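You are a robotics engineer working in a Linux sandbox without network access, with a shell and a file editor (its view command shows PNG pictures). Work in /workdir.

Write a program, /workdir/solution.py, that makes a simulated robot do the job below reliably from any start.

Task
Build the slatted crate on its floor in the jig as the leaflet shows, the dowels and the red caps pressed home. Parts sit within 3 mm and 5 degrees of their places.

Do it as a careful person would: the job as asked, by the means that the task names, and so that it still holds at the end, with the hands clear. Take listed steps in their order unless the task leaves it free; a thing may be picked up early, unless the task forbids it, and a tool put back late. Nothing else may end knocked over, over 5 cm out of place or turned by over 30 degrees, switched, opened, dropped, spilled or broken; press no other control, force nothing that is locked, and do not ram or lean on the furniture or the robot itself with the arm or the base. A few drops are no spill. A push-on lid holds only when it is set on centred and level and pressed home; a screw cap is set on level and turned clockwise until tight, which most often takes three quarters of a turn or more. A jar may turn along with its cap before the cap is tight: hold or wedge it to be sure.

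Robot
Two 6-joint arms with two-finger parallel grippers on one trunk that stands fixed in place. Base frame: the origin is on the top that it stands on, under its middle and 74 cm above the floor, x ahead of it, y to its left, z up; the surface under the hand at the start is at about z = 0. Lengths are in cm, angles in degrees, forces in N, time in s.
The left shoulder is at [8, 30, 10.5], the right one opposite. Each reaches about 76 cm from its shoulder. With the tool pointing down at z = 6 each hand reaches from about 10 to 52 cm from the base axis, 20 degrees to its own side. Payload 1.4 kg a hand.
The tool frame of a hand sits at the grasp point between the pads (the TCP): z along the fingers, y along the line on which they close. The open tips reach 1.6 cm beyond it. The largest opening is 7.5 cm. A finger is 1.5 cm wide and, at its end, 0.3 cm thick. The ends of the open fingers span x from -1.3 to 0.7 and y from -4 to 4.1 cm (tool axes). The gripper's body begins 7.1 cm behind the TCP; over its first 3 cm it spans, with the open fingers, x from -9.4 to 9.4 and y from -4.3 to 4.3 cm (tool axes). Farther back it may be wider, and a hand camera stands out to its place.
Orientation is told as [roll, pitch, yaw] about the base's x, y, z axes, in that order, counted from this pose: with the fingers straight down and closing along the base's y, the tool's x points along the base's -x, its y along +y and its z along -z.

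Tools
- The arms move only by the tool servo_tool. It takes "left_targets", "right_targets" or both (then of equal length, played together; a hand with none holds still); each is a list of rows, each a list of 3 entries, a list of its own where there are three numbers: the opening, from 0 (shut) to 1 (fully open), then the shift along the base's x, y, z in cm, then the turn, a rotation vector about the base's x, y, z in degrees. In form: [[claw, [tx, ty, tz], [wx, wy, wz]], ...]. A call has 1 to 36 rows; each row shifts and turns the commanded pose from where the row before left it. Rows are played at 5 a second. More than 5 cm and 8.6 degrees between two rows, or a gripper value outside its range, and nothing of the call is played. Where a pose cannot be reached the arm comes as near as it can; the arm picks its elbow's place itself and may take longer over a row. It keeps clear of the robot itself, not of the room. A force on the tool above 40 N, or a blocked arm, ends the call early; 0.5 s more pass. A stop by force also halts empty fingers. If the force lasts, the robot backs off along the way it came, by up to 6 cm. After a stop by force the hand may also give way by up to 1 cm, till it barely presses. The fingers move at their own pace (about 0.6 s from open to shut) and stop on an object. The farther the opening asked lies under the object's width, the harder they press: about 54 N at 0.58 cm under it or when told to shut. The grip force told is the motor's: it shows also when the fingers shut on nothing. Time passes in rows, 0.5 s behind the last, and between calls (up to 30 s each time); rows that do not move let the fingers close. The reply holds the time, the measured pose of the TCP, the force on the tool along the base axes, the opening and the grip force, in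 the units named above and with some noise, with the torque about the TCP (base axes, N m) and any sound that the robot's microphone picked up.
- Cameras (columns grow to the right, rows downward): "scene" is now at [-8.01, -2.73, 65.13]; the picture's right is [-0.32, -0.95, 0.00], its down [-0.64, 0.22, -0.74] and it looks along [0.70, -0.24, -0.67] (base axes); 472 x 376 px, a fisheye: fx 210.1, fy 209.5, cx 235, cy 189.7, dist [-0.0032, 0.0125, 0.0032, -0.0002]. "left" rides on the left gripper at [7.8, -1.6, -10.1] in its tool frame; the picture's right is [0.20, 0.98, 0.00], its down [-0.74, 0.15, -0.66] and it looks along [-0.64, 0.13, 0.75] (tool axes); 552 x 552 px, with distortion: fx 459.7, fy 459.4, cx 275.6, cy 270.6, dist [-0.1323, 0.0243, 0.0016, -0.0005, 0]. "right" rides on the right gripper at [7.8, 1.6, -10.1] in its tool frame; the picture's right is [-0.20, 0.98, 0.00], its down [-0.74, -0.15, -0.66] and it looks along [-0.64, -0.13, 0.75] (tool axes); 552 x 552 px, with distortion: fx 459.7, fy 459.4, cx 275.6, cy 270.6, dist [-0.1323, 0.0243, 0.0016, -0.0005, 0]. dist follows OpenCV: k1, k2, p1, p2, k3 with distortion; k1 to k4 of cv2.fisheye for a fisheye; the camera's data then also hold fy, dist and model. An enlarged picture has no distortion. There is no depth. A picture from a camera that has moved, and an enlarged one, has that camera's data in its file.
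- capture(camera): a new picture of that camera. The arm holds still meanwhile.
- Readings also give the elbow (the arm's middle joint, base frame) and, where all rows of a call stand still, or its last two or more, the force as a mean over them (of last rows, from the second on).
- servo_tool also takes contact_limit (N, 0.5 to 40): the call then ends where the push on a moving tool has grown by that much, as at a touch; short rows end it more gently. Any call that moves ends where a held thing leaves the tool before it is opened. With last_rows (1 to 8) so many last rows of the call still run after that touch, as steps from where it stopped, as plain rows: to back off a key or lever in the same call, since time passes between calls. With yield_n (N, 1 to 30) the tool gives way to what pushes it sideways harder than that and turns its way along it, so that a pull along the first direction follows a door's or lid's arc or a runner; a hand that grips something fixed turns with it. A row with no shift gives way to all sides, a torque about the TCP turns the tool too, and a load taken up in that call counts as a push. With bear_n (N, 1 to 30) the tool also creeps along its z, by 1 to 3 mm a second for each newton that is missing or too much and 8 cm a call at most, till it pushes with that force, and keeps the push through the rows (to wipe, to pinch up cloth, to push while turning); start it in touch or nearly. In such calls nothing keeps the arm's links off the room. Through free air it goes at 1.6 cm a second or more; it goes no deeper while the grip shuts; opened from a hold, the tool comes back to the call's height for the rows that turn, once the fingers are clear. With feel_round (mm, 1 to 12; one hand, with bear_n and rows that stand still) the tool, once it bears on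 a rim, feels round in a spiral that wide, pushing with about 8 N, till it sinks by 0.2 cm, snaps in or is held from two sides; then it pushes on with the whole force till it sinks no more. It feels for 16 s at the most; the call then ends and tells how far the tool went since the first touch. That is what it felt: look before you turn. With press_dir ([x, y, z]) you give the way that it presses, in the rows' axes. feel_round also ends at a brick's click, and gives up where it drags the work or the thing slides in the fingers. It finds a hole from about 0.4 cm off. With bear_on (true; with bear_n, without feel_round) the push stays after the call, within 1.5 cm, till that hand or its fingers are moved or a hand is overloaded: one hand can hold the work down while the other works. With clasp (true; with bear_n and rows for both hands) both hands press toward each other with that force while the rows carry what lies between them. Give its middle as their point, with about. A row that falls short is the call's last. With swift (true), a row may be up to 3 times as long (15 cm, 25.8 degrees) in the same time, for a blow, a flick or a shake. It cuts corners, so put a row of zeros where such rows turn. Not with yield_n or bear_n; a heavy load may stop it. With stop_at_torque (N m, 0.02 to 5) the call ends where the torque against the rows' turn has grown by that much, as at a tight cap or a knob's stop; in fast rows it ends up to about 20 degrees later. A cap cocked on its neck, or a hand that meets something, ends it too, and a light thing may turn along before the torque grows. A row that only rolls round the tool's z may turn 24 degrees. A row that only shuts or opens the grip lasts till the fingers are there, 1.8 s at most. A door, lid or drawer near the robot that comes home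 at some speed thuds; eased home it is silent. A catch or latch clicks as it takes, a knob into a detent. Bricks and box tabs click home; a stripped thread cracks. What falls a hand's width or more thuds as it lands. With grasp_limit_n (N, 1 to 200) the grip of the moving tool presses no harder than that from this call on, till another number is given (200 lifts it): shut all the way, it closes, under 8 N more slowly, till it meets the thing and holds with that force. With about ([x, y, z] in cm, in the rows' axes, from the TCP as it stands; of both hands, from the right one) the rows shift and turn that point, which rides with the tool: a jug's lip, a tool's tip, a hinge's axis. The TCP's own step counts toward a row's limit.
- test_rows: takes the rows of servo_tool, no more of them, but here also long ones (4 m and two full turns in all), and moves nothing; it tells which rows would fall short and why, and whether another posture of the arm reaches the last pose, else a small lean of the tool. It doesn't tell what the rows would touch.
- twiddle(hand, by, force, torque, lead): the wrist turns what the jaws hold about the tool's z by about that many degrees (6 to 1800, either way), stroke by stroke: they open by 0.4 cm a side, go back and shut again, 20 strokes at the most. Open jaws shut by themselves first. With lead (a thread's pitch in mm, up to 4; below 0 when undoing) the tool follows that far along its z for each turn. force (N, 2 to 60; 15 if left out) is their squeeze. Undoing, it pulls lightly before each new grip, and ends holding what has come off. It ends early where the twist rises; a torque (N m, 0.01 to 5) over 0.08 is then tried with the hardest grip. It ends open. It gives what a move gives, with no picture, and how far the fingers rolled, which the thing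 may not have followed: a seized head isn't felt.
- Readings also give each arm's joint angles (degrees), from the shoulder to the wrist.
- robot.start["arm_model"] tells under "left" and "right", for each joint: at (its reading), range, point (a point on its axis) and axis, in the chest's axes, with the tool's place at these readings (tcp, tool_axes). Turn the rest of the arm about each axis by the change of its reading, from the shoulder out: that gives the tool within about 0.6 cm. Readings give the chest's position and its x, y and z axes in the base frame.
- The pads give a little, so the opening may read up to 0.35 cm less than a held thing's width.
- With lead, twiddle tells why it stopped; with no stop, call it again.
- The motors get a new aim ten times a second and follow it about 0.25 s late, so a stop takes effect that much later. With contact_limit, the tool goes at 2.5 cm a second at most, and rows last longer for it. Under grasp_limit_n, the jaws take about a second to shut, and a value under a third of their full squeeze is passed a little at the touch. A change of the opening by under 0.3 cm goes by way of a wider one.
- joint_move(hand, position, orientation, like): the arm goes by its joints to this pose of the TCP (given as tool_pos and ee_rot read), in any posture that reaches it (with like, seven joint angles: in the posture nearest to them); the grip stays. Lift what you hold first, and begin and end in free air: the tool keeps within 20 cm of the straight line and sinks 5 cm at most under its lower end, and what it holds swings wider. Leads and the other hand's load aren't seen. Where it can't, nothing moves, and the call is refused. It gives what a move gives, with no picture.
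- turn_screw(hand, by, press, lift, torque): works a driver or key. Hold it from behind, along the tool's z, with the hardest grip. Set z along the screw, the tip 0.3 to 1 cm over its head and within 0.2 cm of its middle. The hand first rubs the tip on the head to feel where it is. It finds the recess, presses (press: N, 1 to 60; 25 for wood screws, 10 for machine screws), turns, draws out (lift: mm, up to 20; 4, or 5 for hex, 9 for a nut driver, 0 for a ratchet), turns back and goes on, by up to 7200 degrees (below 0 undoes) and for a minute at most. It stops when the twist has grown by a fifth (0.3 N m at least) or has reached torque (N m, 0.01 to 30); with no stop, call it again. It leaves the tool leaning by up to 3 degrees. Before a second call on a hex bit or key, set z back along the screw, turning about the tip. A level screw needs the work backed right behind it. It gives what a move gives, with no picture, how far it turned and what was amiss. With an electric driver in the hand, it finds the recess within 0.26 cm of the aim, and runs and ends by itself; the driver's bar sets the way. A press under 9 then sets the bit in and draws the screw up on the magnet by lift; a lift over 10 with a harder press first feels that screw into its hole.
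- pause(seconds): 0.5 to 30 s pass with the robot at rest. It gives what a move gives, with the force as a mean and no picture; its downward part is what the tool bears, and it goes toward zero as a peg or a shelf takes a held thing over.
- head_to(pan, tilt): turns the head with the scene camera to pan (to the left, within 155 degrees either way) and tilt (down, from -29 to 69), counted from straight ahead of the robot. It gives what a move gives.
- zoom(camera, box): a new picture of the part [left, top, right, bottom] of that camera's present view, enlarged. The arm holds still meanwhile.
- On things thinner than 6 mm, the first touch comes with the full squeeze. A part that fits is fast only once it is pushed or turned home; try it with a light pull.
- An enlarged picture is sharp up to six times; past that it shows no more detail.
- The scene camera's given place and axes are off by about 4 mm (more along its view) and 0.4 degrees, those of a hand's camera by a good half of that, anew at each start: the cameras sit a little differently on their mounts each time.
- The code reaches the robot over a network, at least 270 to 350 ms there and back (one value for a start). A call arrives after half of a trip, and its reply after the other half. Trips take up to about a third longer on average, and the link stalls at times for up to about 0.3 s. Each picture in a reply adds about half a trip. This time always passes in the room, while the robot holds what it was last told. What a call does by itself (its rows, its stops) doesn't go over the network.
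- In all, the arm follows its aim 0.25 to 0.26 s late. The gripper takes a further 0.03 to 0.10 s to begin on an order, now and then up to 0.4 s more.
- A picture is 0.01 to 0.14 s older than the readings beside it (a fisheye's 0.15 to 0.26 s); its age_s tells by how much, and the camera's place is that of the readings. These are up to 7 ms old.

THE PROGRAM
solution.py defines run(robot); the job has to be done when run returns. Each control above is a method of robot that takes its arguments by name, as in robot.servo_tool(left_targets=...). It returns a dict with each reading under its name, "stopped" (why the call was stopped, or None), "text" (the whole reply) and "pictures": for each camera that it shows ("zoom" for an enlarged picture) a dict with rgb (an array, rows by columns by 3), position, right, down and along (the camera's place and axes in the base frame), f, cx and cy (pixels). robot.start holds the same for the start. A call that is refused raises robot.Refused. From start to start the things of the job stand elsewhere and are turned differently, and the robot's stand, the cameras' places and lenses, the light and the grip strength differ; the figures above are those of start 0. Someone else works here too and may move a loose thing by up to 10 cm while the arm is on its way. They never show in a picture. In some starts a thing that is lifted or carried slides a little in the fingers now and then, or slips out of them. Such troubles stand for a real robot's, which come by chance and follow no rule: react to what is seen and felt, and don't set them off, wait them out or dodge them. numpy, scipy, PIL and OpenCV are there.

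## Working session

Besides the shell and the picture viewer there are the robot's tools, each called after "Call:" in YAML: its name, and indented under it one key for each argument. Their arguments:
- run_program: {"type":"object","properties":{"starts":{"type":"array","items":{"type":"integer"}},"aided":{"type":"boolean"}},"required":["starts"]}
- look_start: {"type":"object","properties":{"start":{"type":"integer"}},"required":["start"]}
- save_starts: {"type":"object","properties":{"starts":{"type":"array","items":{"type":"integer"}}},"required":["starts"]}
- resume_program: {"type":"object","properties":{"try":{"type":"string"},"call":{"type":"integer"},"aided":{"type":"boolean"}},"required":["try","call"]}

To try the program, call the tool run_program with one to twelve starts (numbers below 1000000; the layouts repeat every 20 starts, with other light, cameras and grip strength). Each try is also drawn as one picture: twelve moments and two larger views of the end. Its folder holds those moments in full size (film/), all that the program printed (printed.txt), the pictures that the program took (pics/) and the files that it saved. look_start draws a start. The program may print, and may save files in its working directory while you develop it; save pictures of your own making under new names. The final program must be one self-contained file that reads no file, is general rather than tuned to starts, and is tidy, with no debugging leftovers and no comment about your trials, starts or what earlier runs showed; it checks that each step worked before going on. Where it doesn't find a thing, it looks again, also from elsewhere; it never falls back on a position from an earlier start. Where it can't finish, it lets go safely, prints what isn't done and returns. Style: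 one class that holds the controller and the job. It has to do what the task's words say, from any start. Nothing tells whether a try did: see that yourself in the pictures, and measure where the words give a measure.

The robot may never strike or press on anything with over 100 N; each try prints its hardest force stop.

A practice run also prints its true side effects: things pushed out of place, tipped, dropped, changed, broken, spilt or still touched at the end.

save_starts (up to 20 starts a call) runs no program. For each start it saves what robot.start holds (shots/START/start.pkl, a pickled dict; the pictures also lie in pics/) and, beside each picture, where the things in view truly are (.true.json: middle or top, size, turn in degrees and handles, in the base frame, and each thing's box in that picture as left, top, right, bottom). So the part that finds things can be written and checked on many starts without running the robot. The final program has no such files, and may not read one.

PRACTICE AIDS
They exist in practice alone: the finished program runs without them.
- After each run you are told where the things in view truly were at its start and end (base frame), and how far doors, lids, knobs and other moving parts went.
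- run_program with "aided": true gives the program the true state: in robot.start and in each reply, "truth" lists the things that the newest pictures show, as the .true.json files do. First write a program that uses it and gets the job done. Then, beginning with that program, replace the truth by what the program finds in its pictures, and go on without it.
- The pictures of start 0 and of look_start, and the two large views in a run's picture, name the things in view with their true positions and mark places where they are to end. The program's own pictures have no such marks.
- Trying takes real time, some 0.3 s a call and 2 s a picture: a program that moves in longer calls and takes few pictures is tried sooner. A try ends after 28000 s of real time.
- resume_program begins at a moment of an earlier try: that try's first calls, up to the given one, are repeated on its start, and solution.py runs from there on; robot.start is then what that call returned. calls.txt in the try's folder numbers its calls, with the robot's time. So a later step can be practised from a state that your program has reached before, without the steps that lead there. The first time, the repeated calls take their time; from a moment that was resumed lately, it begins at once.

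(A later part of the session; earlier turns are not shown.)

```bash
cd /workdir; cat src/m_look.py src/n_handle.py
```

```text
    # ------------------------------------------------------------ looking

    def adopt(self, picture, camera):
        view = make_view(picture)
        view.camera = camera
        if camera is self.head.camera:
            self.head.T = view.told
        else:
            arm = camera.parent
            self.note_joints(arm, joints_for(arm.told, view.told @ inverse(CAMERA_MOUNT[arm.hand])))
        view.T, view.screen = self.where(camera), self.robot_screen(camera)
        view.fits = []  #DEV
        return view

    def hand_view(self, arm):
        return self.adopt(self.ask("capture", camera=arm.hand)["pictures"][arm.hand], arm.camera)

    def turn_head(self, pan, tilt):
        self.ask("head_to", pan=float(np.clip(pan / DEG, -100, 100)), tilt=float(np.clip(tilt / DEG, 30, 66)))
        self.head.wide_view = make_view(self.ask("capture", camera="scene")["pictures"]["scene"])

    def zoom(self, direction, half):
        """An enlarged picture of the scene camera: this many pixels each way round a direction."""
        wide = self.head.wide_view
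        centre = pixels(wide, direction @ wide.told[:3, :3])
        centre = np.clip(centre, half, np.array(wide.rgb.shape[1::-1]) - half)
        reply = self.ask("zoom", camera="scene", box=[int(edge) for edge in np.r_[centre - half, centre + half]])
        return self.adopt(reply["pictures"]["zoom"], self.head.camera)

    def scene_view(self, point, radius):
        """An enlarged picture of what lies within a radius of a point."""
        line = point - self.head.wide_view.told[:3, 3]
        if unit(line) @ self.head.wide_view.told[:3, 2] < math.cos(25 * DEG):
            self.turn_head(heading(line), math.asin(-unit(line)[2]))
            line = point - self.head.wide_view.told[:3, 3]
        return self.zoom(line, int(np.clip(self.head.wide_view.focal[0] * radius / size(line), 40, 90)))

    def study(self, view, *done):
        """Corrects the model by all other things in a picture, and notes loose ones that aren't in their place."""
        for thing in self.things:
            if not any(thing is other for other in done):
                seen = self.sight(view, thing, 0.35)
                if seen is not None and thing.parent is None and not thing.fitted:
                    thing.missed = 0 if seen else thing.missed + 1
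        view.T = self.where(view.camera)
        return view

    def viewpoint(self, arm, points, distances, elevations, crosswise=None):
        """Joint angles from which a hand's camera has a good view of some points, best across a given heading."""
        hand, other, target = arm.hand, self.arms[OTHER[arm.hand]], points.mean(0)
        links = link_poses(other, self.true_joints(other))
        balls = np.r_[self.obstacles(), arm_balls(other, links) + [0, 0, 0, 3]]
        if other.load:
            balls = np.r_[balls, carry_balls(self.where(other.load), other.load.shape.balls) + [0, 0, 0, 3]]
        screen = np.concatenate([arm_solid(links), placed(gripper(other.hand, round(other.gap, 1)).solid, links[6])])
        now, options = self.true_joints(arm), []
        mounts = [hinge(2, spin) @ hinge(0, -11 * DEG) @ inverse(CAMERA_MOUNT[hand]) for spin in np.arange(12) * 30 * DEG]
        for azimuth, elevation in itertools.product(np.arange(24) * 15 * DEG, np.array(elevations) * DEG):
            frame = hinge(2, azimuth, target) @ hinge(1, math.pi / 2 + elevation)
            for distance, mount in itertools.product(distances, mounts):
                options.append(joints_for(arm, shifted(frame, -distance * frame[:3, 2]) @ mount))
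        options = [now] + [q for q in options if q is not None and joint_room(arm, q) > 4 * DEG and q[1] > -40 * DEG
                           and abs(q[4] - math.pi / 2) < 55 * DEG and q[1:4].sum() > 115 * DEG]

        def first_cost(q):
            line = target - carry(tool_pose(arm, q), CAMERA_MOUNT[hand][:3, 3])
            along = 0 if crosswise is None else abs(math.cos(heading(line) - crosswise))
            return size(line) / 25 + along + min(size((q - now) * JOINT_REACH) / 4, 0.4) + size(q - now) / 10

        best, least = None, np.inf
        for cost, q in sorted(((first_cost(q), q) for q in options), key=lambda entry: entry[0]):
            if cost >= least:
                break
            tool = tool_pose(arm, q)
            camera = tool @ CAMERA_MOUNT[hand]
            rays = carry(inverse(camera), points)
            own = np.r_[placed(gripper(hand, FULL_GAP).solid[:-2], tool), arm_solid(link_poses(arm, q))[:2]]
            shown = (np.abs(rays[:, :2]).max(1) < 0.58 * rays[:, 2]) & ~hidden(np.r_[screen, own], camera[:3, 3], points, 0.3)
            cost += 3 * (1 - shown.mean())
            if shown.mean() > 0.4 and cost < least and self.room(arm, q, FULL_GAP, balls) > 2:
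                best, least = q, cost
        return best

    def post(self, arm, points, distances=(22, 30, 40), elevations=(35, 50, 65), crosswise=None):
        """Takes an empty hand to where its camera sees the points. False if there is no such place."""
        q = self.viewpoint(arm, points, distances, elevations, crosswise)
        if q is None or self.route(arm, q, FULL_GAP) is None:
            return False
        if size(q - self.true_joints(arm)) > 1e-6 or arm.opening < FULL_GAP:
            self.travel(arm, q, FULL_GAP)
        return True

    # ------------------------------------------------------------ finding the parts

    def loose(self, kind):
        return [thing for thing in self.things if thing.shape.name == kind and not thing.fitted]

    def wanting(self):
        """The kinds of which fewer are known than the crate takes."""
        known = [thing.shape.name for thing in self.things]
        needed = 2 * LAYERS + 4 * ["dowel", "cap"]
        return {kind for kind in needed if known.count(kind) < needed.count(kind)}

    def sweep(self, side):
        """Enlarged pictures of the table to the left (1), ahead (0) or to the right (-1)."""
        self.turn_head(55 * side * DEG, 52 * DEG)
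        tiles = [(45 * side, 40), (75 * side, 40), (40 * side, 64), (80 * side, 62)]
        tiles = tiles if side else [(-15, 40), (15, 40), (0, 64)]
        return [self.zoom((hinge(2, pan * DEG) @ hinge(1, tilt * DEG))[:3, 0], 55) for pan, tilt in tiles]

    def survey(self):
        """Finds the floor, the rack and the loose parts, and calibrates cameras and arms on them."""
        for hand, arm in self.arms.items():
            self.sight_fingers(self.hand_view(arm), arm)
            T = self.where(arm)
            self.glide(arm, aimed(T[:3, 3] + 11 * EZ, heading(T[:3, 3] - FOOT[hand]), 30 * DEG), 1.5, learn=0)
            self.park(arm)
        views = [view for side in (0, 1, -1) for view in self.sweep(side)]
        self.head.camera.table = table_tint(views)
        self.find_floor(views)
        for view in views:
            self.take_stock(view)
        for hand, arm in self.arms.items():
            self.travel(arm, TURNED_IN)
            for view in self.sweep(SIDE[hand]):
                self.take_stock(view)
            self.calibrate(arm)
            self.park(arm)
        self.find_rack()
        self.search(self.floor.T[:3, 3], 60)
        self.chart_surroundings()
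        self.album, self.chart = [], None

    def find_floor(self, views):
        """Enters the crate's floor, and places the scene camera by seeing it with the head turned either way."""
        for y in (0, 25, -25, 50, -50):
            chart = new_chart()
            for view in views:
                add_to_chart(chart, view)
            T = chart_floor(chart)
            if T is not None:
                self.floor = self.new_thing("floor", T, (1.5, 1.5, 0.02), (0.002, 0.002, 2 * DEG))
                if self.sight(self.scene_view(T[:3, 3], 20), self.floor, 0.5):
                    break
                self.forget(self.floor)
            views = [self.scene_view(np.array([35, y, FLOOR_TOP]), 30)]
        else:
            raise RuntimeError("the crate's floor is nowhere to be seen")
        self.floor.fitted = True
        centre = self.floor.T[:3, 3]
        for aside in (-45 * DEG, 45 * DEG):
            self.turn_head(heading(centre + 13 * EX) + aside, 55 * DEG)
            self.study(self.zoom(centre - self.head.wide_view.told[:3, 3], 55))

    def calibrate(self, arm):
        """Looks at the table from postures that differ in every joint, then at the floor if that showed too little."""
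        views = []

        def look():
            views.append(self.hand_view(arm))
            self.sight_fingers(views[-1], arm)
            arm.camera.table = table_tint(views)
            if self.register(views[-1]) or sum(view.camera is arm.camera for view in self.album) > 1:
                self.take_stock(views[-1])

        for swing, out, height, yaw, pitch in CALIBRATION_POSES:
            swing, yaw = -SIDE[arm.hand] * DEG * np.array([swing, swing + yaw])
            T = aimed(carry(hinge(2, swing, FOOT[arm.hand]), (out, 0, height)), yaw, pitch * DEG)
            self.travel(arm, within_stops(arm, joints_for(arm, T), 7 * DEG))
            look()
        for crosswise in np.array([90, 0, 45, 135]) * DEG:
            if sum(view.camera is arm.camera for view in self.album) > 2:
                return
            if self.post(arm, self.on_floor(SOCKETS), crosswise=crosswise):
                look()
        raise RuntimeError(f"the {arm.hand} hand's camera doesn't show the parts")

    def take_stock(self, view):
        """Studies a picture, keeps it, and enters the wanted parts that it shows."""
        self.album.append(self.study(view))
        if self.wanting() - {"dowel"}:
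            add_to_chart(self.chart, view, [self.solids(0.0)])
            camera = view.T
            for kind, T in chart_bars(self.chart) + chart_caps(self.chart):
                self.try_part(view, kind, T, camera)

    def try_part(self, view, kind, T, camera):
        """Enters a wanted part that seems to lie at T to a camera at that pose, if its outline fits there."""
        if kind in self.wanting() and clearance(self.solids(0.0), carry_balls(T, SHAPES[kind].balls)) > -0.9:
            thing = self.new_thing(kind, T, 0, 0)
            self.loosen(thing, (3, 3, 0.01), (0.001, 0.001, 10 * DEG), axes=T[:3, :3].T)
            self.pin(thing, view.camera, inverse(camera) @ T, 0.4, 2.5 * DEG)
            if not self.sight(view, thing, 0.5):
                self.forget(thing)

    def find_rack(self):
        """Enters the dowels, once a hand sees all four from the side where the pictures suggest a row of rods."""
        chart = new_chart()
        for view in self.album:
            add_rods(chart, view)
        for attempt in range(6):
            T = chart_rack(chart)
            if T is None:
                break
            feet = carry(T, np.outer(RACK_HOLES, EX) + RACK_FOOT * EZ)
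            arm = self.nearest_arms(T[:3, 3])[attempt % 3 // 2]
            self.park(self.arms[OTHER[arm.hand]])
            if not self.post(arm, np.r_[feet + 4 * EZ, feet + 13 * EZ], (28, 36), (25, 35, 45),
                             heading(T[:3, 0]) + attempt * (-1) ** attempt * 15 * DEG):
                continue
            view = self.hand_view(arm)
            self.take_stock(view)
            add_rods(chart, view)
            rack = self.new_frame(None, chart_rack(chart), (0.7, 0.7, 0.02), (0, 0, 5 * DEG))
            dowels = [self.new_thing("dowel", pose(p=(x, 0, RACK_FOOT)), (0.05, 0.05, 0), (0.02, 0.02, 0), rack)
                      for x in RACK_HOLES]
            if sum(bool(self.sight(view, dowel, 0.45)) for dowel in dowels) > 2:
                self.study(self.scene_view(T[:3, 3] + 7 * EZ, 16))
                self.add_fixture(rack.T, [RACK_BOX])
                return
            for frame in (*reversed(dowels), rack):
                self.forget(frame)
        raise RuntimeError("the dowels are nowhere to be seen")

    def add_fixture(self, T, boxes):
        self.fixtures += [placed(block(*box), T) for box in boxes]
        self.furniture = np.concatenate([self.furniture] + [carry_balls(T, box_balls(*box)) for box in boxes])

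    def nearest_arms(self, point):
        return sorted(self.arms.values(), key=lambda arm: size(point - FOOT[arm.hand]))

    def search(self, centre, spread):
        """Looks with the hands for what is still wanted: at stray holes and where no picture has shown the table."""
        chart, charted, looked = new_chart(), 0, []
        spots = lattice((-4, -80, 1), (64, 80, 1), 4)
        for _ in range(12):
            if not self.wanting():
                return
            for view in self.album[charted:]:
                add_to_chart(chart, view, [self.solids(0.2)])
            charted = len(self.album)
            around = spots[:, None] + lattice((-4, -4, 0), (4, 4, 0), 2)
            tints = read_chart(chart.tint, around)
            known = KDTree(self.obstacles()[:-len(self.clutter), :2]).query(around[..., :2])[0] < 2.5
            worth = 6 * np.clip(read_chart(cv2.dilate(chart.holes, disc(3)), spots) - 0.72, 0, 1)
            worth += (np.isnan(tints[..., 0]) & ~known).mean(1) - size(spots - centre) / spread
            worth -= sum(3 * (size(spots - spot) < 10) for spot in (*looked, *FOOT.values(), self.floor.T[:3, 3]))
            looked.append(spots[worth.argmax()])
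            for arm in self.nearest_arms(looked[-1]):
                self.park(self.arms[OTHER[arm.hand]])
                if self.post(arm, looked[-1] + lattice((-12, -12, 0), (12, 12, 0), 4), (30, 37, 45), (45, 60, 75)):
                    self.take_stock(self.hand_view(arm))
                    break
        if self.wanting():
            raise RuntimeError("parts are missing: " + ", ".join(sorted(self.wanting())))

    def chart_surroundings(self):
        """Notes what else stands on the table, and where there is bare table to put a part down."""
        self.add_fixture(self.floor.T, JIG_BOXES)
        chart = new_chart()
        for view in sorted(self.album, key=lambda view: view.camera is self.head.camera):
            add_to_chart(chart, view, [self.solids(0.3)])
        balls = chart_clutter(chart)
        parts = np.concatenate([carry(self.where(thing), thing.shape.balls[:, :3]) for thing in self.things])
        near = KDTree(np.r_[parts[:, :2], self.furniture[:, :2]])
        self.clutter = np.r_[balls[(near.query(balls[:, :2])[0] > 2.3) & (balls[:, 0] > -6)], chart_leaflets(chart)]
        spots = lattice((-4, -90, 0), (66, 90, 0), 1.0)
        bare = has_colour(read_chart(chart.barest, spots), "table") | (near.query(spots[:, :2])[0] < 3.5)
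        self.unsafe = spots[~ndimage.binary_closing(bare.reshape(71, -1), iterations=2).ravel()]

    # ------------------------------------------------------------ picking up and putting down
    # A goal has the poses that a part may end in, and the heights over them at which it is handled.

    def way_out(self, arm, T, moves, gap, balls, margin):
        """The first of these moves (inward, up, tilt) that takes the tool clear from a pose; the pose it ends in."""
        inward = unit((FOOT[arm.hand] - T[:3, 3]) * [1, 1, 0])
        for back, up, tilt in moves:
            end = pose(turn(np.cross(EZ, inward) * tilt * DEG) @ T[:3, :3], T[:3, 3] + back * inward + up * EZ)
            if self.posture(arm, end, [gap], balls, margin) is not None and all(
                    self.posture(arm, U, [gap], balls, 0.15) is not None for U in straight(T, end, 1.2)[:-1]):
                return end
        return None

    def plan_pick(self, arm, thing, hold, scene, limit):
        """The cheapest way, under a limit, for an arm to get this hold on a thing where it lies; or None."""
        shape, lying, options = thing.shape, self.where(thing), []
        for cost, T in grasps(shape, lying, hold, scene.skews):
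            q = self.posture(arm, T, [], None)
            if q is not None:
                options.append((cost + strain(arm, q) / 2 + self.dislike(arm, q), T, q))
        width = width_in(shape, hold)
        racked = shape.name == "dowel" and not is_fallen(shape, lying)
        lifts = [(0, RACK_TOP + 0.8 - lying[2, 3], 0)] if racked else APPROACHES
        for cost, T, q in sorted(options, key=lambda entry: entry[0]):
            if cost >= limit or self.room(arm, q, width, scene.others) < 0.25:
                continue
            skew, roll = np.abs(T[:3, 1] @ lying[:3, :3])[::2] * bool(shape.reach)
            for gap in [7.0] if skew > 0.1 else [3.6] if 0.07 < roll < 0.5 else max(width, 2.4) + np.array([2, 1.2]):
                if self.room(arm, q, gap, scene.all) >= 0.25:
                    above = self.way_out(arm, T, APPROACHES, gap, scene.all, 1.1)
                    lift = None if above is None else self.way_out(arm, T, lifts, width, scene.others, 0.3)
                    if lift is not None and self.allows(arm, q, gap):
                        return Record(cost=cost, arm=arm, thing=thing, gap=gap, above=above, lift=lift, grasp=T)
        return None

    def dislike(self, arm, q):
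        """The cost of a posture that is like those in which the arm has had a setback."""
        return sum(2.0 for other in arm.shunned if size(q - other) < 14 * DEG)

    def plan_place(self, arm, shape, hold, goal, balls, margin=1.0):
        """The goal's best pose for an arm with this hold to work at, with its cost; or None."""
        options, width = [], width_in(shape, hold)
        for T in goal.poses:
            postures = [joints_for(arm, shifted(T, rise * EZ) @ hold) for rise in goal.rises]
            if all(q is not None and joint_room(arm, q) > 3 * DEG * margin for q in postures):
                options.append((max(strain(arm, q) + self.dislike(arm, q) for q in postures), T, postures))
        for cost, T, postures in sorted(options, key=lambda entry: entry[0]):
            if all(self.room(arm, q, width + extra, balls) > 0.3 * margin for q in postures for extra in (0, 1)):
                return cost, T
        return None

    def plan_fetch(self, things, goal=None, skews=(0,)):
        """The cheapest pick of one of these things; with a goal, one whose hold also serves there."""
        best, least = None, np.inf
        for thing in things:
            scene = Record(all=self.obstacles(), others=self.obstacles(thing), skews=skews)
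            for (cost, hold), arm in itertools.product(holds(thing.shape, self.where(thing)), self.arms.values()):
                if size(self.where(thing)[:3, 3] - FOOT[arm.hand]) > 76 or cost >= least:
                    continue
                place = self.plan_place(arm, thing.shape, hold, goal, scene.others) if goal else (0.0,)
                if place is not None and cost + place[0] < least:
                    pick = self.plan_pick(arm, thing, hold, scene, least - cost - place[0])
                    if pick is not None:
                        pick.cost += cost + place[0]
                        best, least = pick, pick.cost
        return best

    def loosen_lying(self, thing, shift, angle):
        if thing.parent is not None:
            self.loosen(thing, (shift / 5, shift / 5, 0), (angle, angle, 0))
        else:
            self.loosen(thing, (shift, shift, 0), (0, 0, angle), axes=self.where(thing)[:3, :3].T)

    def check_lying(self, arm, thing, planned, *others):
        """Sees that a thing is still about where a pick was planned; returns the change of its pose."""
        view = self.hand_view(arm)
        self.study(view, thing, *others)
        self.loosen_lying(thing, 0.15, DEG)
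        seen = self.sight(view, thing, 0.35)
        if not seen:
            self.loosen_lying(thing, 0.6, 3 * DEG)
            seen = self.sight(view, thing, 0.4) or self.sight(self.scene_view(planned[:3, 3], 15), thing, 0.4)
        if not seen and not thing.fitted:
            thing.missed = LOST
            raise RuntimeError(f"the {thing.shape.name} isn't where it was")
        if size((self.where(thing) - planned)[:3, 3]) > 1.0 or size((self.where(thing) - planned)[:3, 0]) > 0.1:
            raise RuntimeError(f"the {thing.shape.name} has moved")
        return self.where(thing) @ inverse(planned)

    def pick(self, plan, lift=True):
        """Looks at the thing on the way down, grips it, lifts it, and sees how it lies in the fingers."""
        arm, thing = plan.arm, plan.thing
        planned = self.where(thing)
        self.attempt = arm, joints_for(arm, plan.grasp)
        self.make_way(arm, [joints_for(arm, T) for T in (plan.above, plan.grasp, plan.lift)])
        self.travel(arm, joints_for(arm, plan.above), plan.gap)
        change = self.check_lying(arm, thing, planned)
        self.glide(arm, change @ straight(plan.grasp, plan.above, 0.5)[5])
        change = self.check_lying(arm, thing, planned, *self.things)
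        self.glide(arm, change @ plan.grasp)
        self.settle(arm, EZ, carry(change @ plan.grasp, EZ), 0.07 if thing.parent else 0.12)
        self.grip(arm, thing)
        if lift:
            self.glide(arm, change @ plan.lift, 0.8)
            self.check_load(arm)
        return arm

    def grip(self, arm, thing):
        """Shuts the fingers on a thing, which centres it between the pads and squares it to them."""
        shape = thing.shape
        arm.width = width_in(shape, inverse(self.where(thing)) @ self.where(arm))
        self.set_fingers(arm, 0.0)
        if abs(arm.gap + 0.12 - arm.width) > 0.3:
            self.set_fingers(arm, 0.0)
        if abs(arm.gap + 0.12 - arm.width) > 0.3:
            thing.missed = LOST
            raise RuntimeError(f"the fingers didn't close on the {shape.name}")
        tool = self.where(arm)
        T = inverse(tool) @ self.where(thing)
        across = unit(EY - T[:3, 2] * T[1, 2])
        if shape.reach or abs(T[1, 2]) > 0.7:
            across = max((*T[:3, 1:3].T, *-T[:3, 1:3].T), key=lambda axis: axis[1])
        axis = np.cross(across, EY)
        pivot = EZ + across * ((carry(T, middle_of(shape)) - EZ) @ across)
        R = turn(unit(axis) * math.asin(size(axis)))
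        self.attach(thing, arm, tool @ pose(R, pivot * [1, 0, 1] - R @ pivot) @ T, 0.03, 0.7 * DEG)
        arm.load, thing.missed = thing, 0
        self.loosen_load(arm, 0.12, 1.5 * DEG)

    def loosen_load(self, arm, shift, angle):
        """A held thing can slide along the pads and turn about the line between them."""
        self.loosen(arm.load, (shift, 0.003, shift), (angle / 15, angle, angle / 15),
                    axes=arm.load.T[:3, :3].T, pivot=carry(inverse(arm.load.T), 0.7 * EZ))

    def check_load(self, arm):
        """Makes sure that the hand still has its load and finds its pose in the fingers; returns the picture."""
        thing = arm.load
        if arm.gap < arm.width - 0.5:
            raise RuntimeError(f"the {thing.shape.name} slipped out of the fingers")
        view = self.hand_view(arm)
        for shift, angle in ((0.03, 0.4), (0.4, 4), (1.2, 12)):
            self.loosen_load(arm, shift, angle * DEG)
            if self.sight(view, thing, 0.3) is not False:
                return view
        raise RuntimeError(f"the {thing.shape.name} lies askew in the fingers")

    def release(self, arm, parent, T, shift, angle):
        """Opens the fingers a little; the thing is then expected at the pose T."""
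        thing, arm.load = arm.load, None
        self.attach(thing, parent, T, shift, angle)
        self.set_fingers(arm, arm.width + 1.0)

    def withdraw(self, arm):
        """Opens the fingers as far as there is room and takes the hand straight out from the work."""
        balls, q, T = self.obstacles(), self.true_joints(arm), self.where(arm)
        gap = max((arm.opening, 3.8, 4.6), key=lambda gap: round(self.room(arm, q, gap, balls), 1) + gap / 100)
        if gap > arm.opening + 0.3:
            self.set_fingers(arm, gap)
        for margin in (1.0, 0.3):
            out = self.way_out(arm, T, APPROACHES, arm.opening, balls, margin)
            if out is not None:
                break
        else:
            out = tool_pose(arm, q + DETOURS[0])
        self.make_way(arm, [joints_for(arm, out)])
        self.glide(arm, out, 1.2, learn=0)

    def fetch(self, kind, goal):
        """Gets a part of this kind in hand, held so that it can go to the goal, by way of the table if need be."""
        for _ in range(5):
            arm = next((arm for arm in self.arms.values() if arm.load), None)
            if arm is None:
                self.find_lost(kind)
                parts = self.loose(kind)
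                parts = [part for part in parts if self.is_in_the_way(part)] or parts
                plan = self.plan_fetch(parts, goal) or self.plan_fetch(parts)
                plan = plan or self.plan_fetch(parts, skews=(-32, -20, 20, 32))
                if plan is None:
                    raise RuntimeError(f"no {kind} can be reached")
                arm = self.pick(plan)
            wanted = arm.load.shape.name == kind
            if wanted and self.plan_place(arm, arm.load.shape, inverse(arm.load.T), goal, self.obstacles(), 0.4):
                return arm
            self.set_down(arm, goal if wanted else None)
        raise RuntimeError(f"no hold on the {kind} serves")

    def bare_spots(self, shape):
        """Places and headings on the bare table at which a part can lie with room round it."""
        balls, half = self.obstacles(), np.ptp(shape.hull, axis=0).max() / 2 - 1.2
        taken = KDTree(np.r_[balls[balls[:, 2] < 8, :2], self.unsafe[:, :2]])
        line, spots, found = np.outer(np.linspace(-half, half, 9), EX), lattice((9, -66, 0), (54, 66, 0), 3.0), []
        spots = spots[np.minimum(*(size(spots - foot) for foot in FOOT.values())) > 19]
        for yaw in np.arange(0, 180, 22.5 if half > 1 else 180) * DEG:
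            room = taken.query((spots[:, None] + carry(hinge(2, yaw), line))[..., :2])[0].min(1)
            found += [(max(0.0, 5.5 - r), hinge(2, yaw, p)) for p, r in zip(spots, room) if r > 3.4]
        return found

    def plan_set_down(self, arm, goal):
        """A pose in which to let go of the load, and the one it will lie in, fit to be picked for the goal."""
        thing, shape, balls = arm.load, arm.load.shape, self.obstacles()
        taker = self.nearest_arms(goal.poses[0][:3, 3])[0] if goal else arm
        held, best, tried = thing.T, None, 0
        tipped = letting_go(shape, inverse(held))

        def rank(entry):
            mine, theirs = (entry[1][:3, 3] - FOOT[one.hand] for one in (arm, taker))
            radial = abs(unit(theirs) @ entry[1][:3, 0])
            return 3 * entry[0] + abs(size(theirs) - 34) + abs(size(mine) - 36) / 2 - 6 * radial

        for _, spot in sorted(self.bare_spots(shape), key=rank):
            poses = [T @ tipped for T in alike(SHAPES["cap" if shape.name == "cap" else "long"], spot)]
            place = self.plan_place(arm, shape, inverse(held), Record(poses=poses, rises=(4.5, 0.3)), balls)
            if place is None:
                continue
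            middle = carry(place[1], middle_of(shape)) * [1, 1, 0]
            lying = place[1] if is_fallen(shape, tipped) else upright(place[1], middle - shape.hull[:, 2].min() * EZ)
            thing.parent, thing.T, arm.load = None, lying, None
            try:
                plan = goal and self.plan_fetch([thing], goal)
            finally:
                thing.parent, thing.T, arm.load = arm, held, thing
            cost, tried = plan.cost if plan else 99, tried + 1
            best = (cost, place[1], lying) if best is None or cost < best[0] else best
            if goal is None or best[0] < 2 + tried / 3 or tried > 30:
                break
        if best is None:
            raise RuntimeError(f"there is no room to put the {shape.name} down")
        return best[1:]

    def set_down(self, arm, goal=None):
        """Lays the load on the table. One that is held sideways is tipped so that it falls upright."""
        thing = arm.load
        spot, lying = self.plan_set_down(arm, goal)
        self.attempt = arm, joints_for(arm, spot @ inverse(thing.T))
        self.make_way(arm, self.attempt[1:])
        self.travel(arm, joints_for(arm, shifted(spot, 4.5 * EZ) @ inverse(thing.T)))
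        self.study(self.check_load(arm), thing)
        self.glide(arm, shifted(spot, 0.08 * EZ) @ inverse(thing.T), 0.8, learn=0)
        self.release(arm, None, lying, 0.01, 0.002)
        self.loosen_lying(thing, 0.3, 2 * DEG)
        T = self.where(arm)
        if abs(T[2, 1]) > 0.4 or spot[2, 2] < 0.99:
            self.glide(arm, shifted(T, -(arm.width + 2) * T[:3, 2]), 0.5, learn=0)
            self.loosen_lying(thing, 1.0, 8 * DEG)
        self.withdraw(arm)
        self.study(self.hand_view(arm))
```

```bash
cd /workdir; cat src/o_mend.py src/p_job.py src/z_dev.py
```

```text
    # ------------------------------------------------------------ mending what went wrong

    def recover(self):
        """Takes both hands clear of the work, and finds the parts again that aren't where they were."""
        for arm in self.arms.values():
            self.free_hand(arm)
        for thing in [thing for thing in self.things if thing.missed >= LOST]:
            self.lost.append((thing.shape.name, self.where(thing)))
            self.forget(thing)
        while self.lost:
            self.locate(*self.lost[0])
            self.lost.pop(0)

    def free_hand(self, arm):
        thing = arm.load
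        if thing and arm.gap < arm.width - 0.5:
            print(f"A {thing.shape.name} part slipped from the {arm.hand} hand.")
            self.attach(thing, None, self.where(thing), 0, 0)
            arm.load, thing.missed = None, LOST
        if arm.load:
            self.raise_load(arm)
            if thing.shape.name != "dowel":
                self.set_down(arm)
            return
        if arm.opening == 0:
            self.set_fingers(arm, arm.gap + 1.0)
        if self.room(arm, self.true_joints(arm), arm.gap, self.obstacles()) < 0.9:
            self.withdraw(arm)

    def raise_load(self, arm):
        """Lifts the load straight up until it is clear of everything."""
        T, balls = self.where(arm), self.obstacles()
        for rise in range(14):
            if self.posture(arm, shifted(T, rise * EZ), [arm.gap], balls, 0.6, arm.load) is not None:
                self.glide(arm, shifted(T, rise * EZ), 0.4, learn=0)
                return

    def locate(self, kind, last):
        """Finds a part again near its last known pose, however it lies now, by pictures from several sides."""
        centre, clutter = last[:3, 3] * [1, 1, 0], self.clutter
        self.clutter = np.r_[clutter, balls_at(centre + lattice((-20, -20, 3), (20, 20, 3), 4), 2.8)]
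        try:
            for arm in self.arms.values():
                self.park(arm)
            views = [self.study(self.scene_view(centre, 26))]
            for attempt in range(8):
                arm = self.nearest_arms(centre)[attempt % 4 // 2]
                self.park(self.arms[OTHER[arm.hand]])
                guesses = self.guess_poses(kind, centre, 18 + 3 * attempt, views)
                aim = guesses[0][:3, 3] if guesses and attempt % 4 < 3 else centre
                area = aim * [1, 1, 0] + lattice((-9, -9, 2), (9, 9, 2), 4.5)
                seen_from = heading(aim - views[-1].T[:3, 3])
                if not arm.load and self.post(arm, area, (26, 33, 42), (40, 55, 70), seen_from):
                    views.append(self.study(self.hand_view(arm)))
                    if self.enter_best(kind, [last] + self.guess_poses(kind, centre, 18 + 3 * attempt, views), views):
                        return
        finally:
            self.clutter = clutter
        raise RuntimeError(f"a {kind} part can't be found again")

    def guess_poses(self, kind, centre, spread, views):
        """Poses in which a part would explain patches of its colour that no known thing explains."""
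        shape, solids = SHAPES[kind], self.solids(0.2)
        low = centre + (-spread, -spread, 0.5)
        cells = np.stack(np.mgrid[:4 * spread, :4 * spread, :28], -1)
        points = low + 0.5 * cells
        raised = KDTree(self.furniture[:, :2]).query(points[:, :, 0, :2])[0][..., None]
        open_air = points[..., 2] < np.maximum(4.2, 22 - 1.5 * raised)
        votes = np.full(open_air.shape, -2.0 * len(views))
        votes[open_air] = sum(colour_votes(view, shape.colour, points[open_air], solids) for view in views)
        return [T for middle, axis in likely_axes(votes, shape) for T in poses_along(shape, low + 0.5 * middle, axis)]

    def enter_best(self, kind, guesses, views):
        """Enters a part at the guess whose outline fits best in the newest hand picture and the scene's."""
        trials = []
        for T in guesses:
            kept = self.state.copy(), self.covariance.copy(), [frame.T for frame in self.frames]
            thing = self.new_thing(kind, T, 0.4, (9 * DEG, 2.5 * DEG, 2.5 * DEG) if SHAPES[kind].reach else 4 * DEG)
            fits = [self.sight(view, thing, 0.4) for view in (views[-1], views[0])]
            if fits[0] and fits[1] is not False and (fits[1] or len(views) > 2):
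                worth = sum((fit.hits - 0.45).sum() for fit in fits if fit)
                trials.append((worth, thing.T))
            self.forget(thing)
            self.state, self.covariance = kept[:2]
            for frame, before in zip(self.frames, kept[2]):
                frame.T = before
        for worth, T in sorted(trials, key=lambda trial: -trial[0]):
            balls = carry_balls(T, SHAPES[kind].balls)
            self.say("  located", kind, worth, T[:3, 3], T[:3, 0], T[:3, 2], clearance(self.solids(0.0), balls))  #DEV
            if worth > 3 and -1.05 < clearance(self.solids(0.0), balls) < 1.0:
                thing = self.new_thing(kind, tidied(SHAPES[kind], T), 0.15, DEG)
                self.sight(views[-1], thing)
                self.sight(views[0], thing)
                return True
        return False

    # ------------------------------------------------------------ fitting the parts

    def on_floor(self, point):
        return carry(self.floor.T, point)

    def dowel_top(self, socket):
        return carry(self.where(self.dowels[socket]), DOWEL_LENGTH * EZ)

    def disturb(self, sockets, lean):
        """After a touch the floor may have shifted in the jig, and these dowels may lean otherwise."""
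        self.loosen(self.floor, (0.03, 0.03, 0), (0, 0, 0.15 * DEG))
        for socket, dowel in self.dowels.items():
            angle = lean if socket in sockets else lean / 2
            self.loosen(dowel, 0, (angle, angle, 0))
        for thing in self.things:
            if thing.parent is self.floor and thing.shape.reach:
                shift = 0.02 + lean * thing.T[2, 3] / 2
                self.loosen(thing, (shift, shift, 0), (0, 0, shift / thing.shape.reach))

    def bring(self, arm, goal, points):
        """Carries the load over its goal and posts the other hand to watch these points; returns the pose chosen."""
        thing = arm.load
        place = self.plan_place(arm, thing.shape, inverse(thing.T), goal, self.obstacles())
        if place is None:
            raise RuntimeError(f"the hold on the {thing.shape.name} doesn't serve")
        postures = [joints_for(arm, shifted(place[1], rise * EZ) @ inverse(thing.T)) for rise in goal.rises]
        self.make_way(arm, postures)
        self.travel(arm, postures[0])
        self.watcher = self.arms[OTHER[arm.hand]]
        if not self.post(self.watcher, points, (24, 30, 37, 46), (12, 22, 34), heading(points.mean(0) + 9 * EX)):
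            self.watcher = None
        self.loosen_load(arm, 0.1, DEG)
        self.watch(arm)
        return place[1]

    def watch(self, arm):
        """Sees the load and the work under it with every camera that is in place."""
        self.study(self.check_load(arm), arm.load)
        if self.watcher:
            self.study(self.hand_view(self.watcher))
        self.study(self.scene_view((2 * self.where(arm.load)[:3, 3] + self.on_floor(5 * EZ)) / 3, 15))

    def line_up(self, arm, wanted, point):
        """Steers and watches in turn until the load has the pose wanted(), with most care for one point of it."""
        load = arm.load
        for attempt in range(6):
            step = as_step(inverse(self.where(load)) @ wanted())
            if size(step[:3]) > 0.5 or size(step[3:]) > 1.3 * DEG:
                self.glide(arm, wanted() @ inverse(load.T), 0.5)
            self.settle(arm, carry(load.T, point), carry(wanted(), point))
            self.say("  settled", (carry(self.where(load), point) - carry(wanted(), point)) * 10)  #DEV
            self.watch(arm)
            miss = carry(self.where(load), point) - carry(wanted(), point)
            tilt = turn_vector((inverse(self.where(load)) @ wanted())[:3, :3])
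            self.say("  line_up", miss * 10, tilt / DEG)  #DEV
            if size(miss * [1, 1, 0.4]) < 0.09 + 0.01 * attempt and size(tilt) < 1.7 * DEG:
                self.settle(arm, carry(load.T, point), carry(wanted(), point), 0.06)
                return
        raise RuntimeError(f"the {load.shape.name} won't line up")

    def feed(self, arm, point, target):
        """Feeds a point of the load down to a target just below; True if nothing held it back."""
        grasped, before = carry(arm.load.T, point), self.reading[arm.hand + "_wrist_force"][2]
        self.nudge(arm, grasped, target, 0)
        behind = carry(self.where(arm), grasped) - target
        self.say("  feed", behind * 10, before, self.reading[arm.hand + "_wrist_force"])  #DEV
        return behind[2] < 0.25

    def lower(self, arm, depth):
        """Feeds the load straight down; returns how far it stayed behind."""
        T = shifted(self.where(arm), -depth * EZ)
        self.glide(arm, T, 0.25, 0)
        self.say("  lower", round(depth, 2), (self.where(arm) - T)[:3, 3] * 10, self.reading[arm.hand + "_wrist_force"])  #DEV
        return self.where(arm)[2, 3] - T[2, 3]

    def press(self, arm):
        """Pushes the load down harder and harder, each joint giving its share, until it snaps in. Then eases off."""
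        hand, told, start = arm.hand, arm.told, arm.q.copy()
        links = link_poses(told, start)
        lever = levers(arm, links, links[6][:3, 3])
        sinking = joints_for(told, shifted(links[6], -0.1 * EZ)) - start
        lag = arm.bias + FRICTION_LAG * np.clip(sinking / (0.1 * DEG), -1, 1)
        snapped, rest = False, start
        for force in (12, 17, 21, 25, 29, 33):
            snapped = "snap" in self.play(arm, [tool_pose(told, rest + lag + force * lever / STIFFNESS)])
            sunk = links[6][2, 3] - tool_pose(told, arm.q)[2, 3]
            rest = start + sinking * sunk / 0.1
            self.say("  press", force, snapped, (tool_pose(told, arm.q) - links[6])[:3, 3] * 10, self.reading[hand + "_wrist_force"], (arm.q - rest) / DEG)  #DEV
            if snapped or sunk > 1.2:
                break
        self.play(arm, [tool_pose(told, rest + arm.bias)])
        return snapped

    def socket_goal(self, socket):
        return Record(T=pose(p=self.on_floor(SOCKETS[socket])), rises=(1.2, -DOWEL_DEPTH - 0.3))

    def stand_dowel(self, arm, socket):
        """Slides the held dowel into a socket of the floor, as far as it goes without force."""
        goal = self.socket_goal(socket)
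        self.bring(arm, goal, goal.T[:3, 3] + lattice((-1.5, -1.5, 0), (1.5, 1.5, 6), 3))
        for _ in range(3):
            T = self.where(arm.load)
            self.line_up(arm, lambda: upright(T, self.on_floor(SOCKETS[socket] + HOVER * EZ)), ORIGIN)
            if self.feed(arm, ORIGIN, self.on_floor(SOCKETS[socket] - 0.5 * EZ)):
                self.study(self.check_load(arm), arm.load)
                foot = carry(inverse(self.floor.T), self.where(arm.load)[:3, 3]) - SOCKETS[socket]
                if foot[2] < -0.2 and size(foot[:2]) < 0.3:
                    self.lower(arm, DOWEL_DEPTH - SNAP_TRAVEL - 0.05 + foot[2])
                    return
            self.glide(arm, shifted(self.where(arm), 0.8 * EZ), 0.4, learn=0)
            self.disturb([], 0)
            self.loosen_load(arm, 0.1, 2 * DEG)
            self.watch(arm)
        raise RuntimeError("the dowel won't go into its hole")

    def leave_dowel(self, arm, socket, depth):
        """Sets the held dowel upright in its socket, lets go, and sees that it stands."""
        dowel = arm.load
        self.disturb([], 0)
        self.loosen_load(arm, 0.15, 2 * DEG)
        self.watch(arm)
        foot = self.on_floor(SOCKETS[socket] - depth * EZ)
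        T = upright(self.where(dowel), foot)
        self.glide(arm, shifted(T, (self.where(dowel)[2, 3] - foot[2]) * EZ) @ inverse(dowel.T), 0.3, learn=0)
        self.release(arm, self.floor, T, (0.03, 0.03, 0.03 if dowel.fitted else 0.1), (1.5 * DEG, 1.5 * DEG, 0))
        self.withdraw(arm)
        self.disturb([], 0)
        self.study(self.hand_view(arm))

    def fit_dowel(self, socket):
        """Gets a dowel into this socket, by way of another socket if no arm reaches both, and presses it home."""
        goal = self.socket_goal(socket)
        for _ in range(5):
            spare = self.loose("dowel")
            holder = next((arm for arm in self.arms.values() if arm.load), None)
            standing = [dowel for dowel in spare if dowel.parent is self.floor]
            there = [dowel for dowel in standing if size(dowel.T[:2, 3] - SOCKETS[socket, :2]) < 1]
            target, plan = socket, Record(arm=holder, thing=holder.load) if holder else self.plan_fetch(there or standing or spare, goal)
            if plan is None and not standing:
                free = [k for k in range(len(SOCKETS)) if k not in self.dowels and k != socket]
                plans = [(k, self.plan_fetch(spare, self.socket_goal(k))) for k in free]
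                target, plan = min(plans + [(socket, None)], key=lambda entry: entry[1].cost if entry[1] else 99)
            if plan is None:
                raise RuntimeError("no dowel can be brought to its hole")
            arm, dowel = plan.arm, plan.thing
            if not holder:
                self.pick(plan, lift=not there)
            if not there:
                self.stand_dowel(arm, target)
            if target == socket and (there or self.where(arm)[2, 2] < -math.cos(23 * DEG)):
                dowel.fitted = self.press(arm)
            if dowel.fitted:
                self.dowels[socket] = dowel
            self.leave_dowel(arm, target, DOWEL_DEPTH - (0 if dowel.fitted else SNAP_TRAVEL))
            if dowel.fitted:
                return
        raise RuntimeError("the dowel won't snap in")

    def fit_bar(self, kind, sockets, layer):
        """Threads a bar on two dowels, one end after the other, sets them upright with it and lets it down."""
        shape = SHAPES[kind]
        mouths = self.on_floor(SOCKETS[list(sockets)] + DOWEL_TOP * EZ)
        depth = DOWEL_TOP - layer * SLAT_THICK
        goal = Record(T=bar_pose(shape, *mouths, 1), rises=(1.2, -min(2.0, depth - 0.1)))
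        arm = self.fetch(kind, goal)
        bar = arm.load
        self.study(self.scene_view(self.on_floor(6 * EZ), 16))
        over = self.bring(arm, goal, (mouths[:, None] + lattice((-1, -1, -3), (1, 1, 2), 2.5)).reshape(-1, 3))
        ends = np.sign((mouths - over[:3, 3]) @ over[:3, 0])
        self.thread(arm, dict(zip(ends, sockets)))
        level = bar_pose(shape, *self.on_floor(SOCKETS[list(sockets)] + DOWEL_TOP * EZ), ends[0])
        balls, sunk = self.obstacles(), min(1.0, depth - 0.1)
        self.glide(arm, shifted(level, -sunk * EZ) @ inverse(bar.T), 0.3, 0)
        while sunk + 0.5 < min(depth, LOWEST_HOLD) and self.posture(
                arm, shifted(level, -(sunk + 0.5) * EZ) @ inverse(bar.T), (2.4, 3.4), balls, 0.4) is not None:
            sunk += 0.5
        self.glide(arm, shifted(level, -sunk * EZ) @ inverse(bar.T), 0.6, learn=0)
        bar.fitted = True
        self.release(arm, self.floor, shifted(level, -depth * EZ), (0.08, 0.08, 0.02), (0.002, 0.002, 0.4 * DEG))
        self.withdraw(arm)
        self.disturb(sockets, DEG)
        self.study(self.hand_view(self.watcher or arm))

    def thread(self, arm, socket_at):
        """Gets the tops of two dowels into the holes of the held bar; socket_at names the socket for each end."""
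        bar, shape = arm.load, arm.load.shape

        def hole(end):
            return np.array([end * shape.reach, 0, -SLAT_THICK / 2])

        def tilted(end, here, there):
            return bar_pose(shape, self.dowel_top(socket_at[end]) + here * EZ,
                            self.dowel_top(socket_at[-end]) + there * EZ, end)

        def entered(end):
            miss = carry(self.where(bar), hole(end)) - self.dowel_top(socket_at[end])
            self.say("  entered", end, miss * 10)  #DEV
            return miss[2] < -0.2 and size(miss[:2]) < 0.3

        def ease(end):
            q = joints_for(arm, tilted(end, HOVER, RAISED) @ inverse(bar.T))
            return -9 if q is None else min(joint_room(q), 6 * DEG) - carry(bar.T, hole(end))[0] * 1e-4

        first = max(socket_at, key=ease)
        for _ in range(4):
            self.line_up(arm, lambda: tilted(first, HOVER, RAISED), hole(first))
            self.feed(arm, hole(first), self.dowel_top(socket_at[first]) - BITE * EZ)
            self.disturb([socket_at[first]], 0.4 * DEG)
            self.loosen_load(arm, 0.03, 1.5 * DEG)
            self.study(self.check_load(arm), bar)
            if entered(first):
                self.disturb([socket_at[first]], 0.4 * DEG)
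                self.loosen(self.dowels[socket_at[first]], 0, (1.5 * DEG, 1.5 * DEG, 0))
                self.line_up(arm, lambda: tilted(-first, HOVER, -BITE), hole(-first))
                self.feed(arm, hole(-first), self.dowel_top(socket_at[-first]) - BITE * EZ)
                self.disturb(socket_at.values(), 0.5 * DEG)
                self.loosen_load(arm, 0.03, 1.5 * DEG)
                self.watch(arm)
                if entered(first) and entered(-first):
                    return
            self.glide(arm, shifted(self.where(arm), (BITE + 0.7) * EZ), 0.3, learn=0)
            self.disturb(socket_at.values(), DEG)
            self.loosen_load(arm, 0.1, 2 * DEG)
            self.watch(arm)
        raise RuntimeError(f"the {shape.name} won't go on its dowels")

    def fit_cap(self, socket):
        """Sets a cap on its dowel and presses it home."""
        dowel = self.dowels[socket]
        goal = Record(T=pose(p=self.dowel_top(socket)), rises=(1.2, 0.15 - CAP_DEPTH))
        arm = self.fetch("cap", goal)
        cap = arm.load
        self.bring(arm, goal, goal.T[:3, 3] + lattice((-1.5, -1.5, -1), (1.5, 1.5, 1.5), 1.5))
        for _ in range(4):
            T = self.where(cap)
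            self.line_up(arm, lambda: upright(T, self.dowel_top(socket) + HOVER * EZ), ORIGIN)
            if self.feed(arm, ORIGIN, self.dowel_top(socket) - 0.55 * EZ):
                self.lower(arm, self.where(cap)[2, 3] - self.dowel_top(socket)[2] + CAP_DEPTH - SNAP_TRAVEL)
                break
            self.glide(arm, shifted(self.where(arm), 0.8 * EZ), 0.4, learn=0)
            self.disturb([socket], 0.5 * DEG)
            self.loosen_load(arm, 0.1, 3 * DEG)
            self.watch(arm)
        else:
            raise RuntimeError("the cap won't go on its dowel")
        if not (self.press(arm) or self.press(arm)):
            raise RuntimeError("the cap won't snap on")
        cap.fitted, self.caps[socket] = True, cap
        T = self.where(cap)
        self.glide(arm, shifted(self.where(arm), (self.on_floor(SOCKETS[socket]) - T[:3, 3]) * [1, 1, 0]), 0.3, learn=0)
        self.release(arm, dowel, self.where(dowel) @ pose(p=(DOWEL_LENGTH - CAP_DEPTH) * EZ), 0.03, 0.5 * DEG)
        self.withdraw(arm)
        self.disturb([socket], DEG)
        self.study(self.hand_view(arm))

    # ------------------------------------------------------------ the job

    def steps(self):
        """The leaflet's steps: what to call, with which arguments, and how many parts are fitted after it."""
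        rack = np.mean([dowel.T[:3, 3] for dowel in self.loose("dowel")], 0)
        near = FOOT[self.nearest_arms(rack)[0].hand]
        order = sorted(range(len(SOCKETS)), key=lambda k: -size(self.on_floor(SOCKETS[k]) - near))
        steps = [("a dowel", self.fit_dowel, (k,)) for k in order]
        for layer, kind in enumerate(LAYERS):
            sides = SHORT_SIDES if layer % 2 else LONG_SIDES
            steps += [(f"a {kind} bar of layer {layer + 1}", self.fit_bar, (kind, side, layer)) for side in sides]
        return steps + [("a cap", self.fit_cap, (k,)) for k in range(len(SOCKETS))]

    def build(self):
        self.survey()
        self.todo = self.steps()
        self.work()

    def work(self):
        setbacks = 0
        while self.todo and setbacks < 6:
            name, step, arguments = self.todo[0]
            try:
                self.recover()
                step(*arguments)
                self.todo.pop(0)
                setbacks = 0
            except RuntimeError as setback:
                self.setback(setback)  #DEV
                setbacks += 1
        for arm in self.arms.values():
            self.park(arm)
        self.study(self.scene_view(self.on_floor(6 * EZ), 16))


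def run(robot):
    CrateBuilder(robot).build()


import pickle, time, traceback, os, sys
KIND={'long drilled slat':'long','short drilled slat':'short','green slat':'green','crate handle':'handle','corner dowel':'dowel','dowel cap':'cap'}
RESUME=None
STOP_AFTER=99
class Dev(CrateBuilder):
    def __init__(self,robot,out='log.txt'):
        self.n=0; self.log=[]; self.moves=[]; self.views=[]; self.out=open(out,'w') if isinstance(out,str) else out; self.t0=time.time(); self.truth=None; self.npic=0
        self.log.append((0,'start',{},self.strip(robot.start),None)); self.robot=robot
        if not RESUME: super().__init__(robot)
    def strip(self,r):
        r=dict(r); r['pictures']={c:{k:v for k,v in p.items() if k!='rgb'} for c,p in r.get('pictures',{}).items()}; return r
    def say(self,*a):
        with np.printoptions(precision=1,suppress=True,linewidth=220): print(self.n,*a,file=self.out); self.out.flush()
    def ask(self,control,**kw):
        r=super().ask(control,**kw); self.n+=1; self.log.append((self.n,control,kw,self.strip(r),None)); self.npic+=len(r.get('pictures',{}))
        if r.get('pictures'): self.truth=r.get('truth')
        extra=[l for l in r['text'].split('\n') if l and not l.startswith(('left_','right_','time_s','chest','head pan','left joints allow','right joints allow','taken')) and 'times; it has' not in l]
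        if extra: self.say('   !',extra)
        return r
    def adopt(self,picture,camera):
        v=super().adopt(picture,camera); v.n=self.n; v.truth=self.truth; v.name=camera.parent.hand or 'scene'; self.views.append((self.n,self.npic-1,v.name,v.fits)); return v
    def errors(self,truth):
        o=[]; E={}
        for t in self.things:
            c=carry(self.where(t),(t.shape.hull.min(0)+t.shape.hull.max(0))/2); C=[c-x['centre'] for x in truth or [] if KIND.get(x['name'])==t.shape.name]
            if C and size(min(C,key=size))<2.5: E[id(t)]=(t,min(C,key=size))
        return E
    def study(self,view,*done):
        super().study(view,*done); E=self.errors(view.truth); ix={id(t):i for i,t in enumerate(self.things)}
        self.say('    v',view.n,view.name[0],' '.join(f"{t.shape.name[0]}{ix.get(id(t),'?')}:{f.support*100:.0f}"+(f"/{f.surprise:.0f}" if f.surprise>8 else '')+('' if s else f'X{len(f.marks)}') for t,Y,f,s in view.fits),'|',' '.join(f"{t.shape.name[0]}{ix[id(t)]}{np.round(e*10).astype(int).tolist()}".replace(' ','') for t,e in E.values() if t.parent is not None and (t.parent.hand or not t.shape.reach)))
        return view
    def snapshot(self):
        d={k:v for k,v in self.__dict__.items() if k not in('robot','out','log','moves','views','t0','n','npic','todo','truth')}
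        d['reading']=self.strip(self.reading); d['cache']={}; d['chart']=None; d['album']=[]; d['todo']=[(a,b.__name__,c) for a,b,c in self.todo]
        w=self.head.wide_view; self.head.wide_view=Record(**{**w.__dict__,'rgb':np.zeros(w.rgb.shape[:2]+(0,)),'cache':{}})
        S=[t.shape for t in self.things]
        for t in self.things: t.shape=t.shape.name
        s=pickle.dumps(d); self.head.wide_view=w
        for t,x in zip(self.things,S): t.shape=x
        return s
    def restore(self,s):
        d=pickle.loads(s); d['todo']=[(a,getattr(self,b),c) for a,b,c in d['todo']]; self.__dict__.update(d)
        for t in self.things: t.shape=SHAPES[t.shape]
        for a in self.arms.values(): a.told.offset=0; a.offset=self.true_joints(a)-a.q; a.__dict__.setdefault('shunned',[]); a.__dict__.setdefault('width',0); self.__dict__.setdefault('lost',[]); self.__dict__.setdefault('snaps',0)
        for t in self.things: t.__dict__.setdefault('sockets',{})
    def save(self):
        pickle.dump(self.log,open('log.pkl','wb')); pickle.dump(self.moves,open('moves.pkl','wb'))
        pickle.dump([(n,k,c,[(t.shape.name,Y@small(f.step),f.marks[:,:3].astype(np.float32),f.hits.astype(np.float16),s,Y) for t,Y,f,s in F]) for n,k,c,F in self.views],open('views.pkl','wb'))
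    def setback(self,e):
        self.say('SETBACK',e,'@',' '.join(x.name for x in traceback.extract_tb(e.__traceback__)[1:] if x.name!='g')); self.checkpoint(); self.save()
    def checkpoint(self):
        open(f'state{self.n}.pkl','wb').write(self.snapshot())
def _wrap(name,fmt=None,cp=False):
    f=getattr(CrateBuilder,name)
    def g(self,*a,**k):
        if cp:
            self.checkpoint()
            if 20-len(self.todo)>=STOP_AFTER: raise KeyboardInterrupt
        if fmt: self.say(name,*fmt(self,*a))
        t=time.time(); r=f(self,*a,**k)
        if not fmt and time.time()-t>4: self.say('   slow',name,round(time.time()-t))
        return r
    g.__name__=name; setattr(Dev,name,g)
for _n in ('fit_dowel','fit_bar','fit_cap'): _wrap(_n,lambda s,*a:(a,'=== t',s.reading['time_s'],'real',round(time.time()-s.t0)),True)
_wrap('pick',lambda s,p,*a:(p.arm.hand,p.thing.shape.name,s.where(p.thing)[:3,3],'cost',round(p.cost,1),'gap',p.gap,'at',(inverse(s.where(p.thing))@p.grasp)[:3,3],'pitch/roll',np.degrees(np.arcsin(-p.grasp[2,:2])),'q',np.round(joints_for(p.arm,p.grasp)/DEG)))
for _n in ('set_down','stand_dowel','thread'): _wrap(_n,lambda s,a,*r:(a.hand,))
_wrap('locate',lambda s,k,T:(k,T[:3,3]))
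for _n in ('route','plan_fetch','viewpoint','guess_poses','enter_best'): _wrap(_n)
def run(robot):
    d=Dev(robot); msg='done'
    try:
        if RESUME:
            import base64,zlib; d.restore(zlib.decompress(base64.b64decode(RESUME))); d.work()
        else: d.build()
    except BaseException as e: d.say(traceback.format_exc()); msg='FAIL '+repr(e)
    finally: d.save()
    print(msg,'calls',d.n,'pics',d.npic,'real',round(time.time()-d.t0),'cpu',round(time.process_time()),'left',len(getattr(d,'todo',[])))
```

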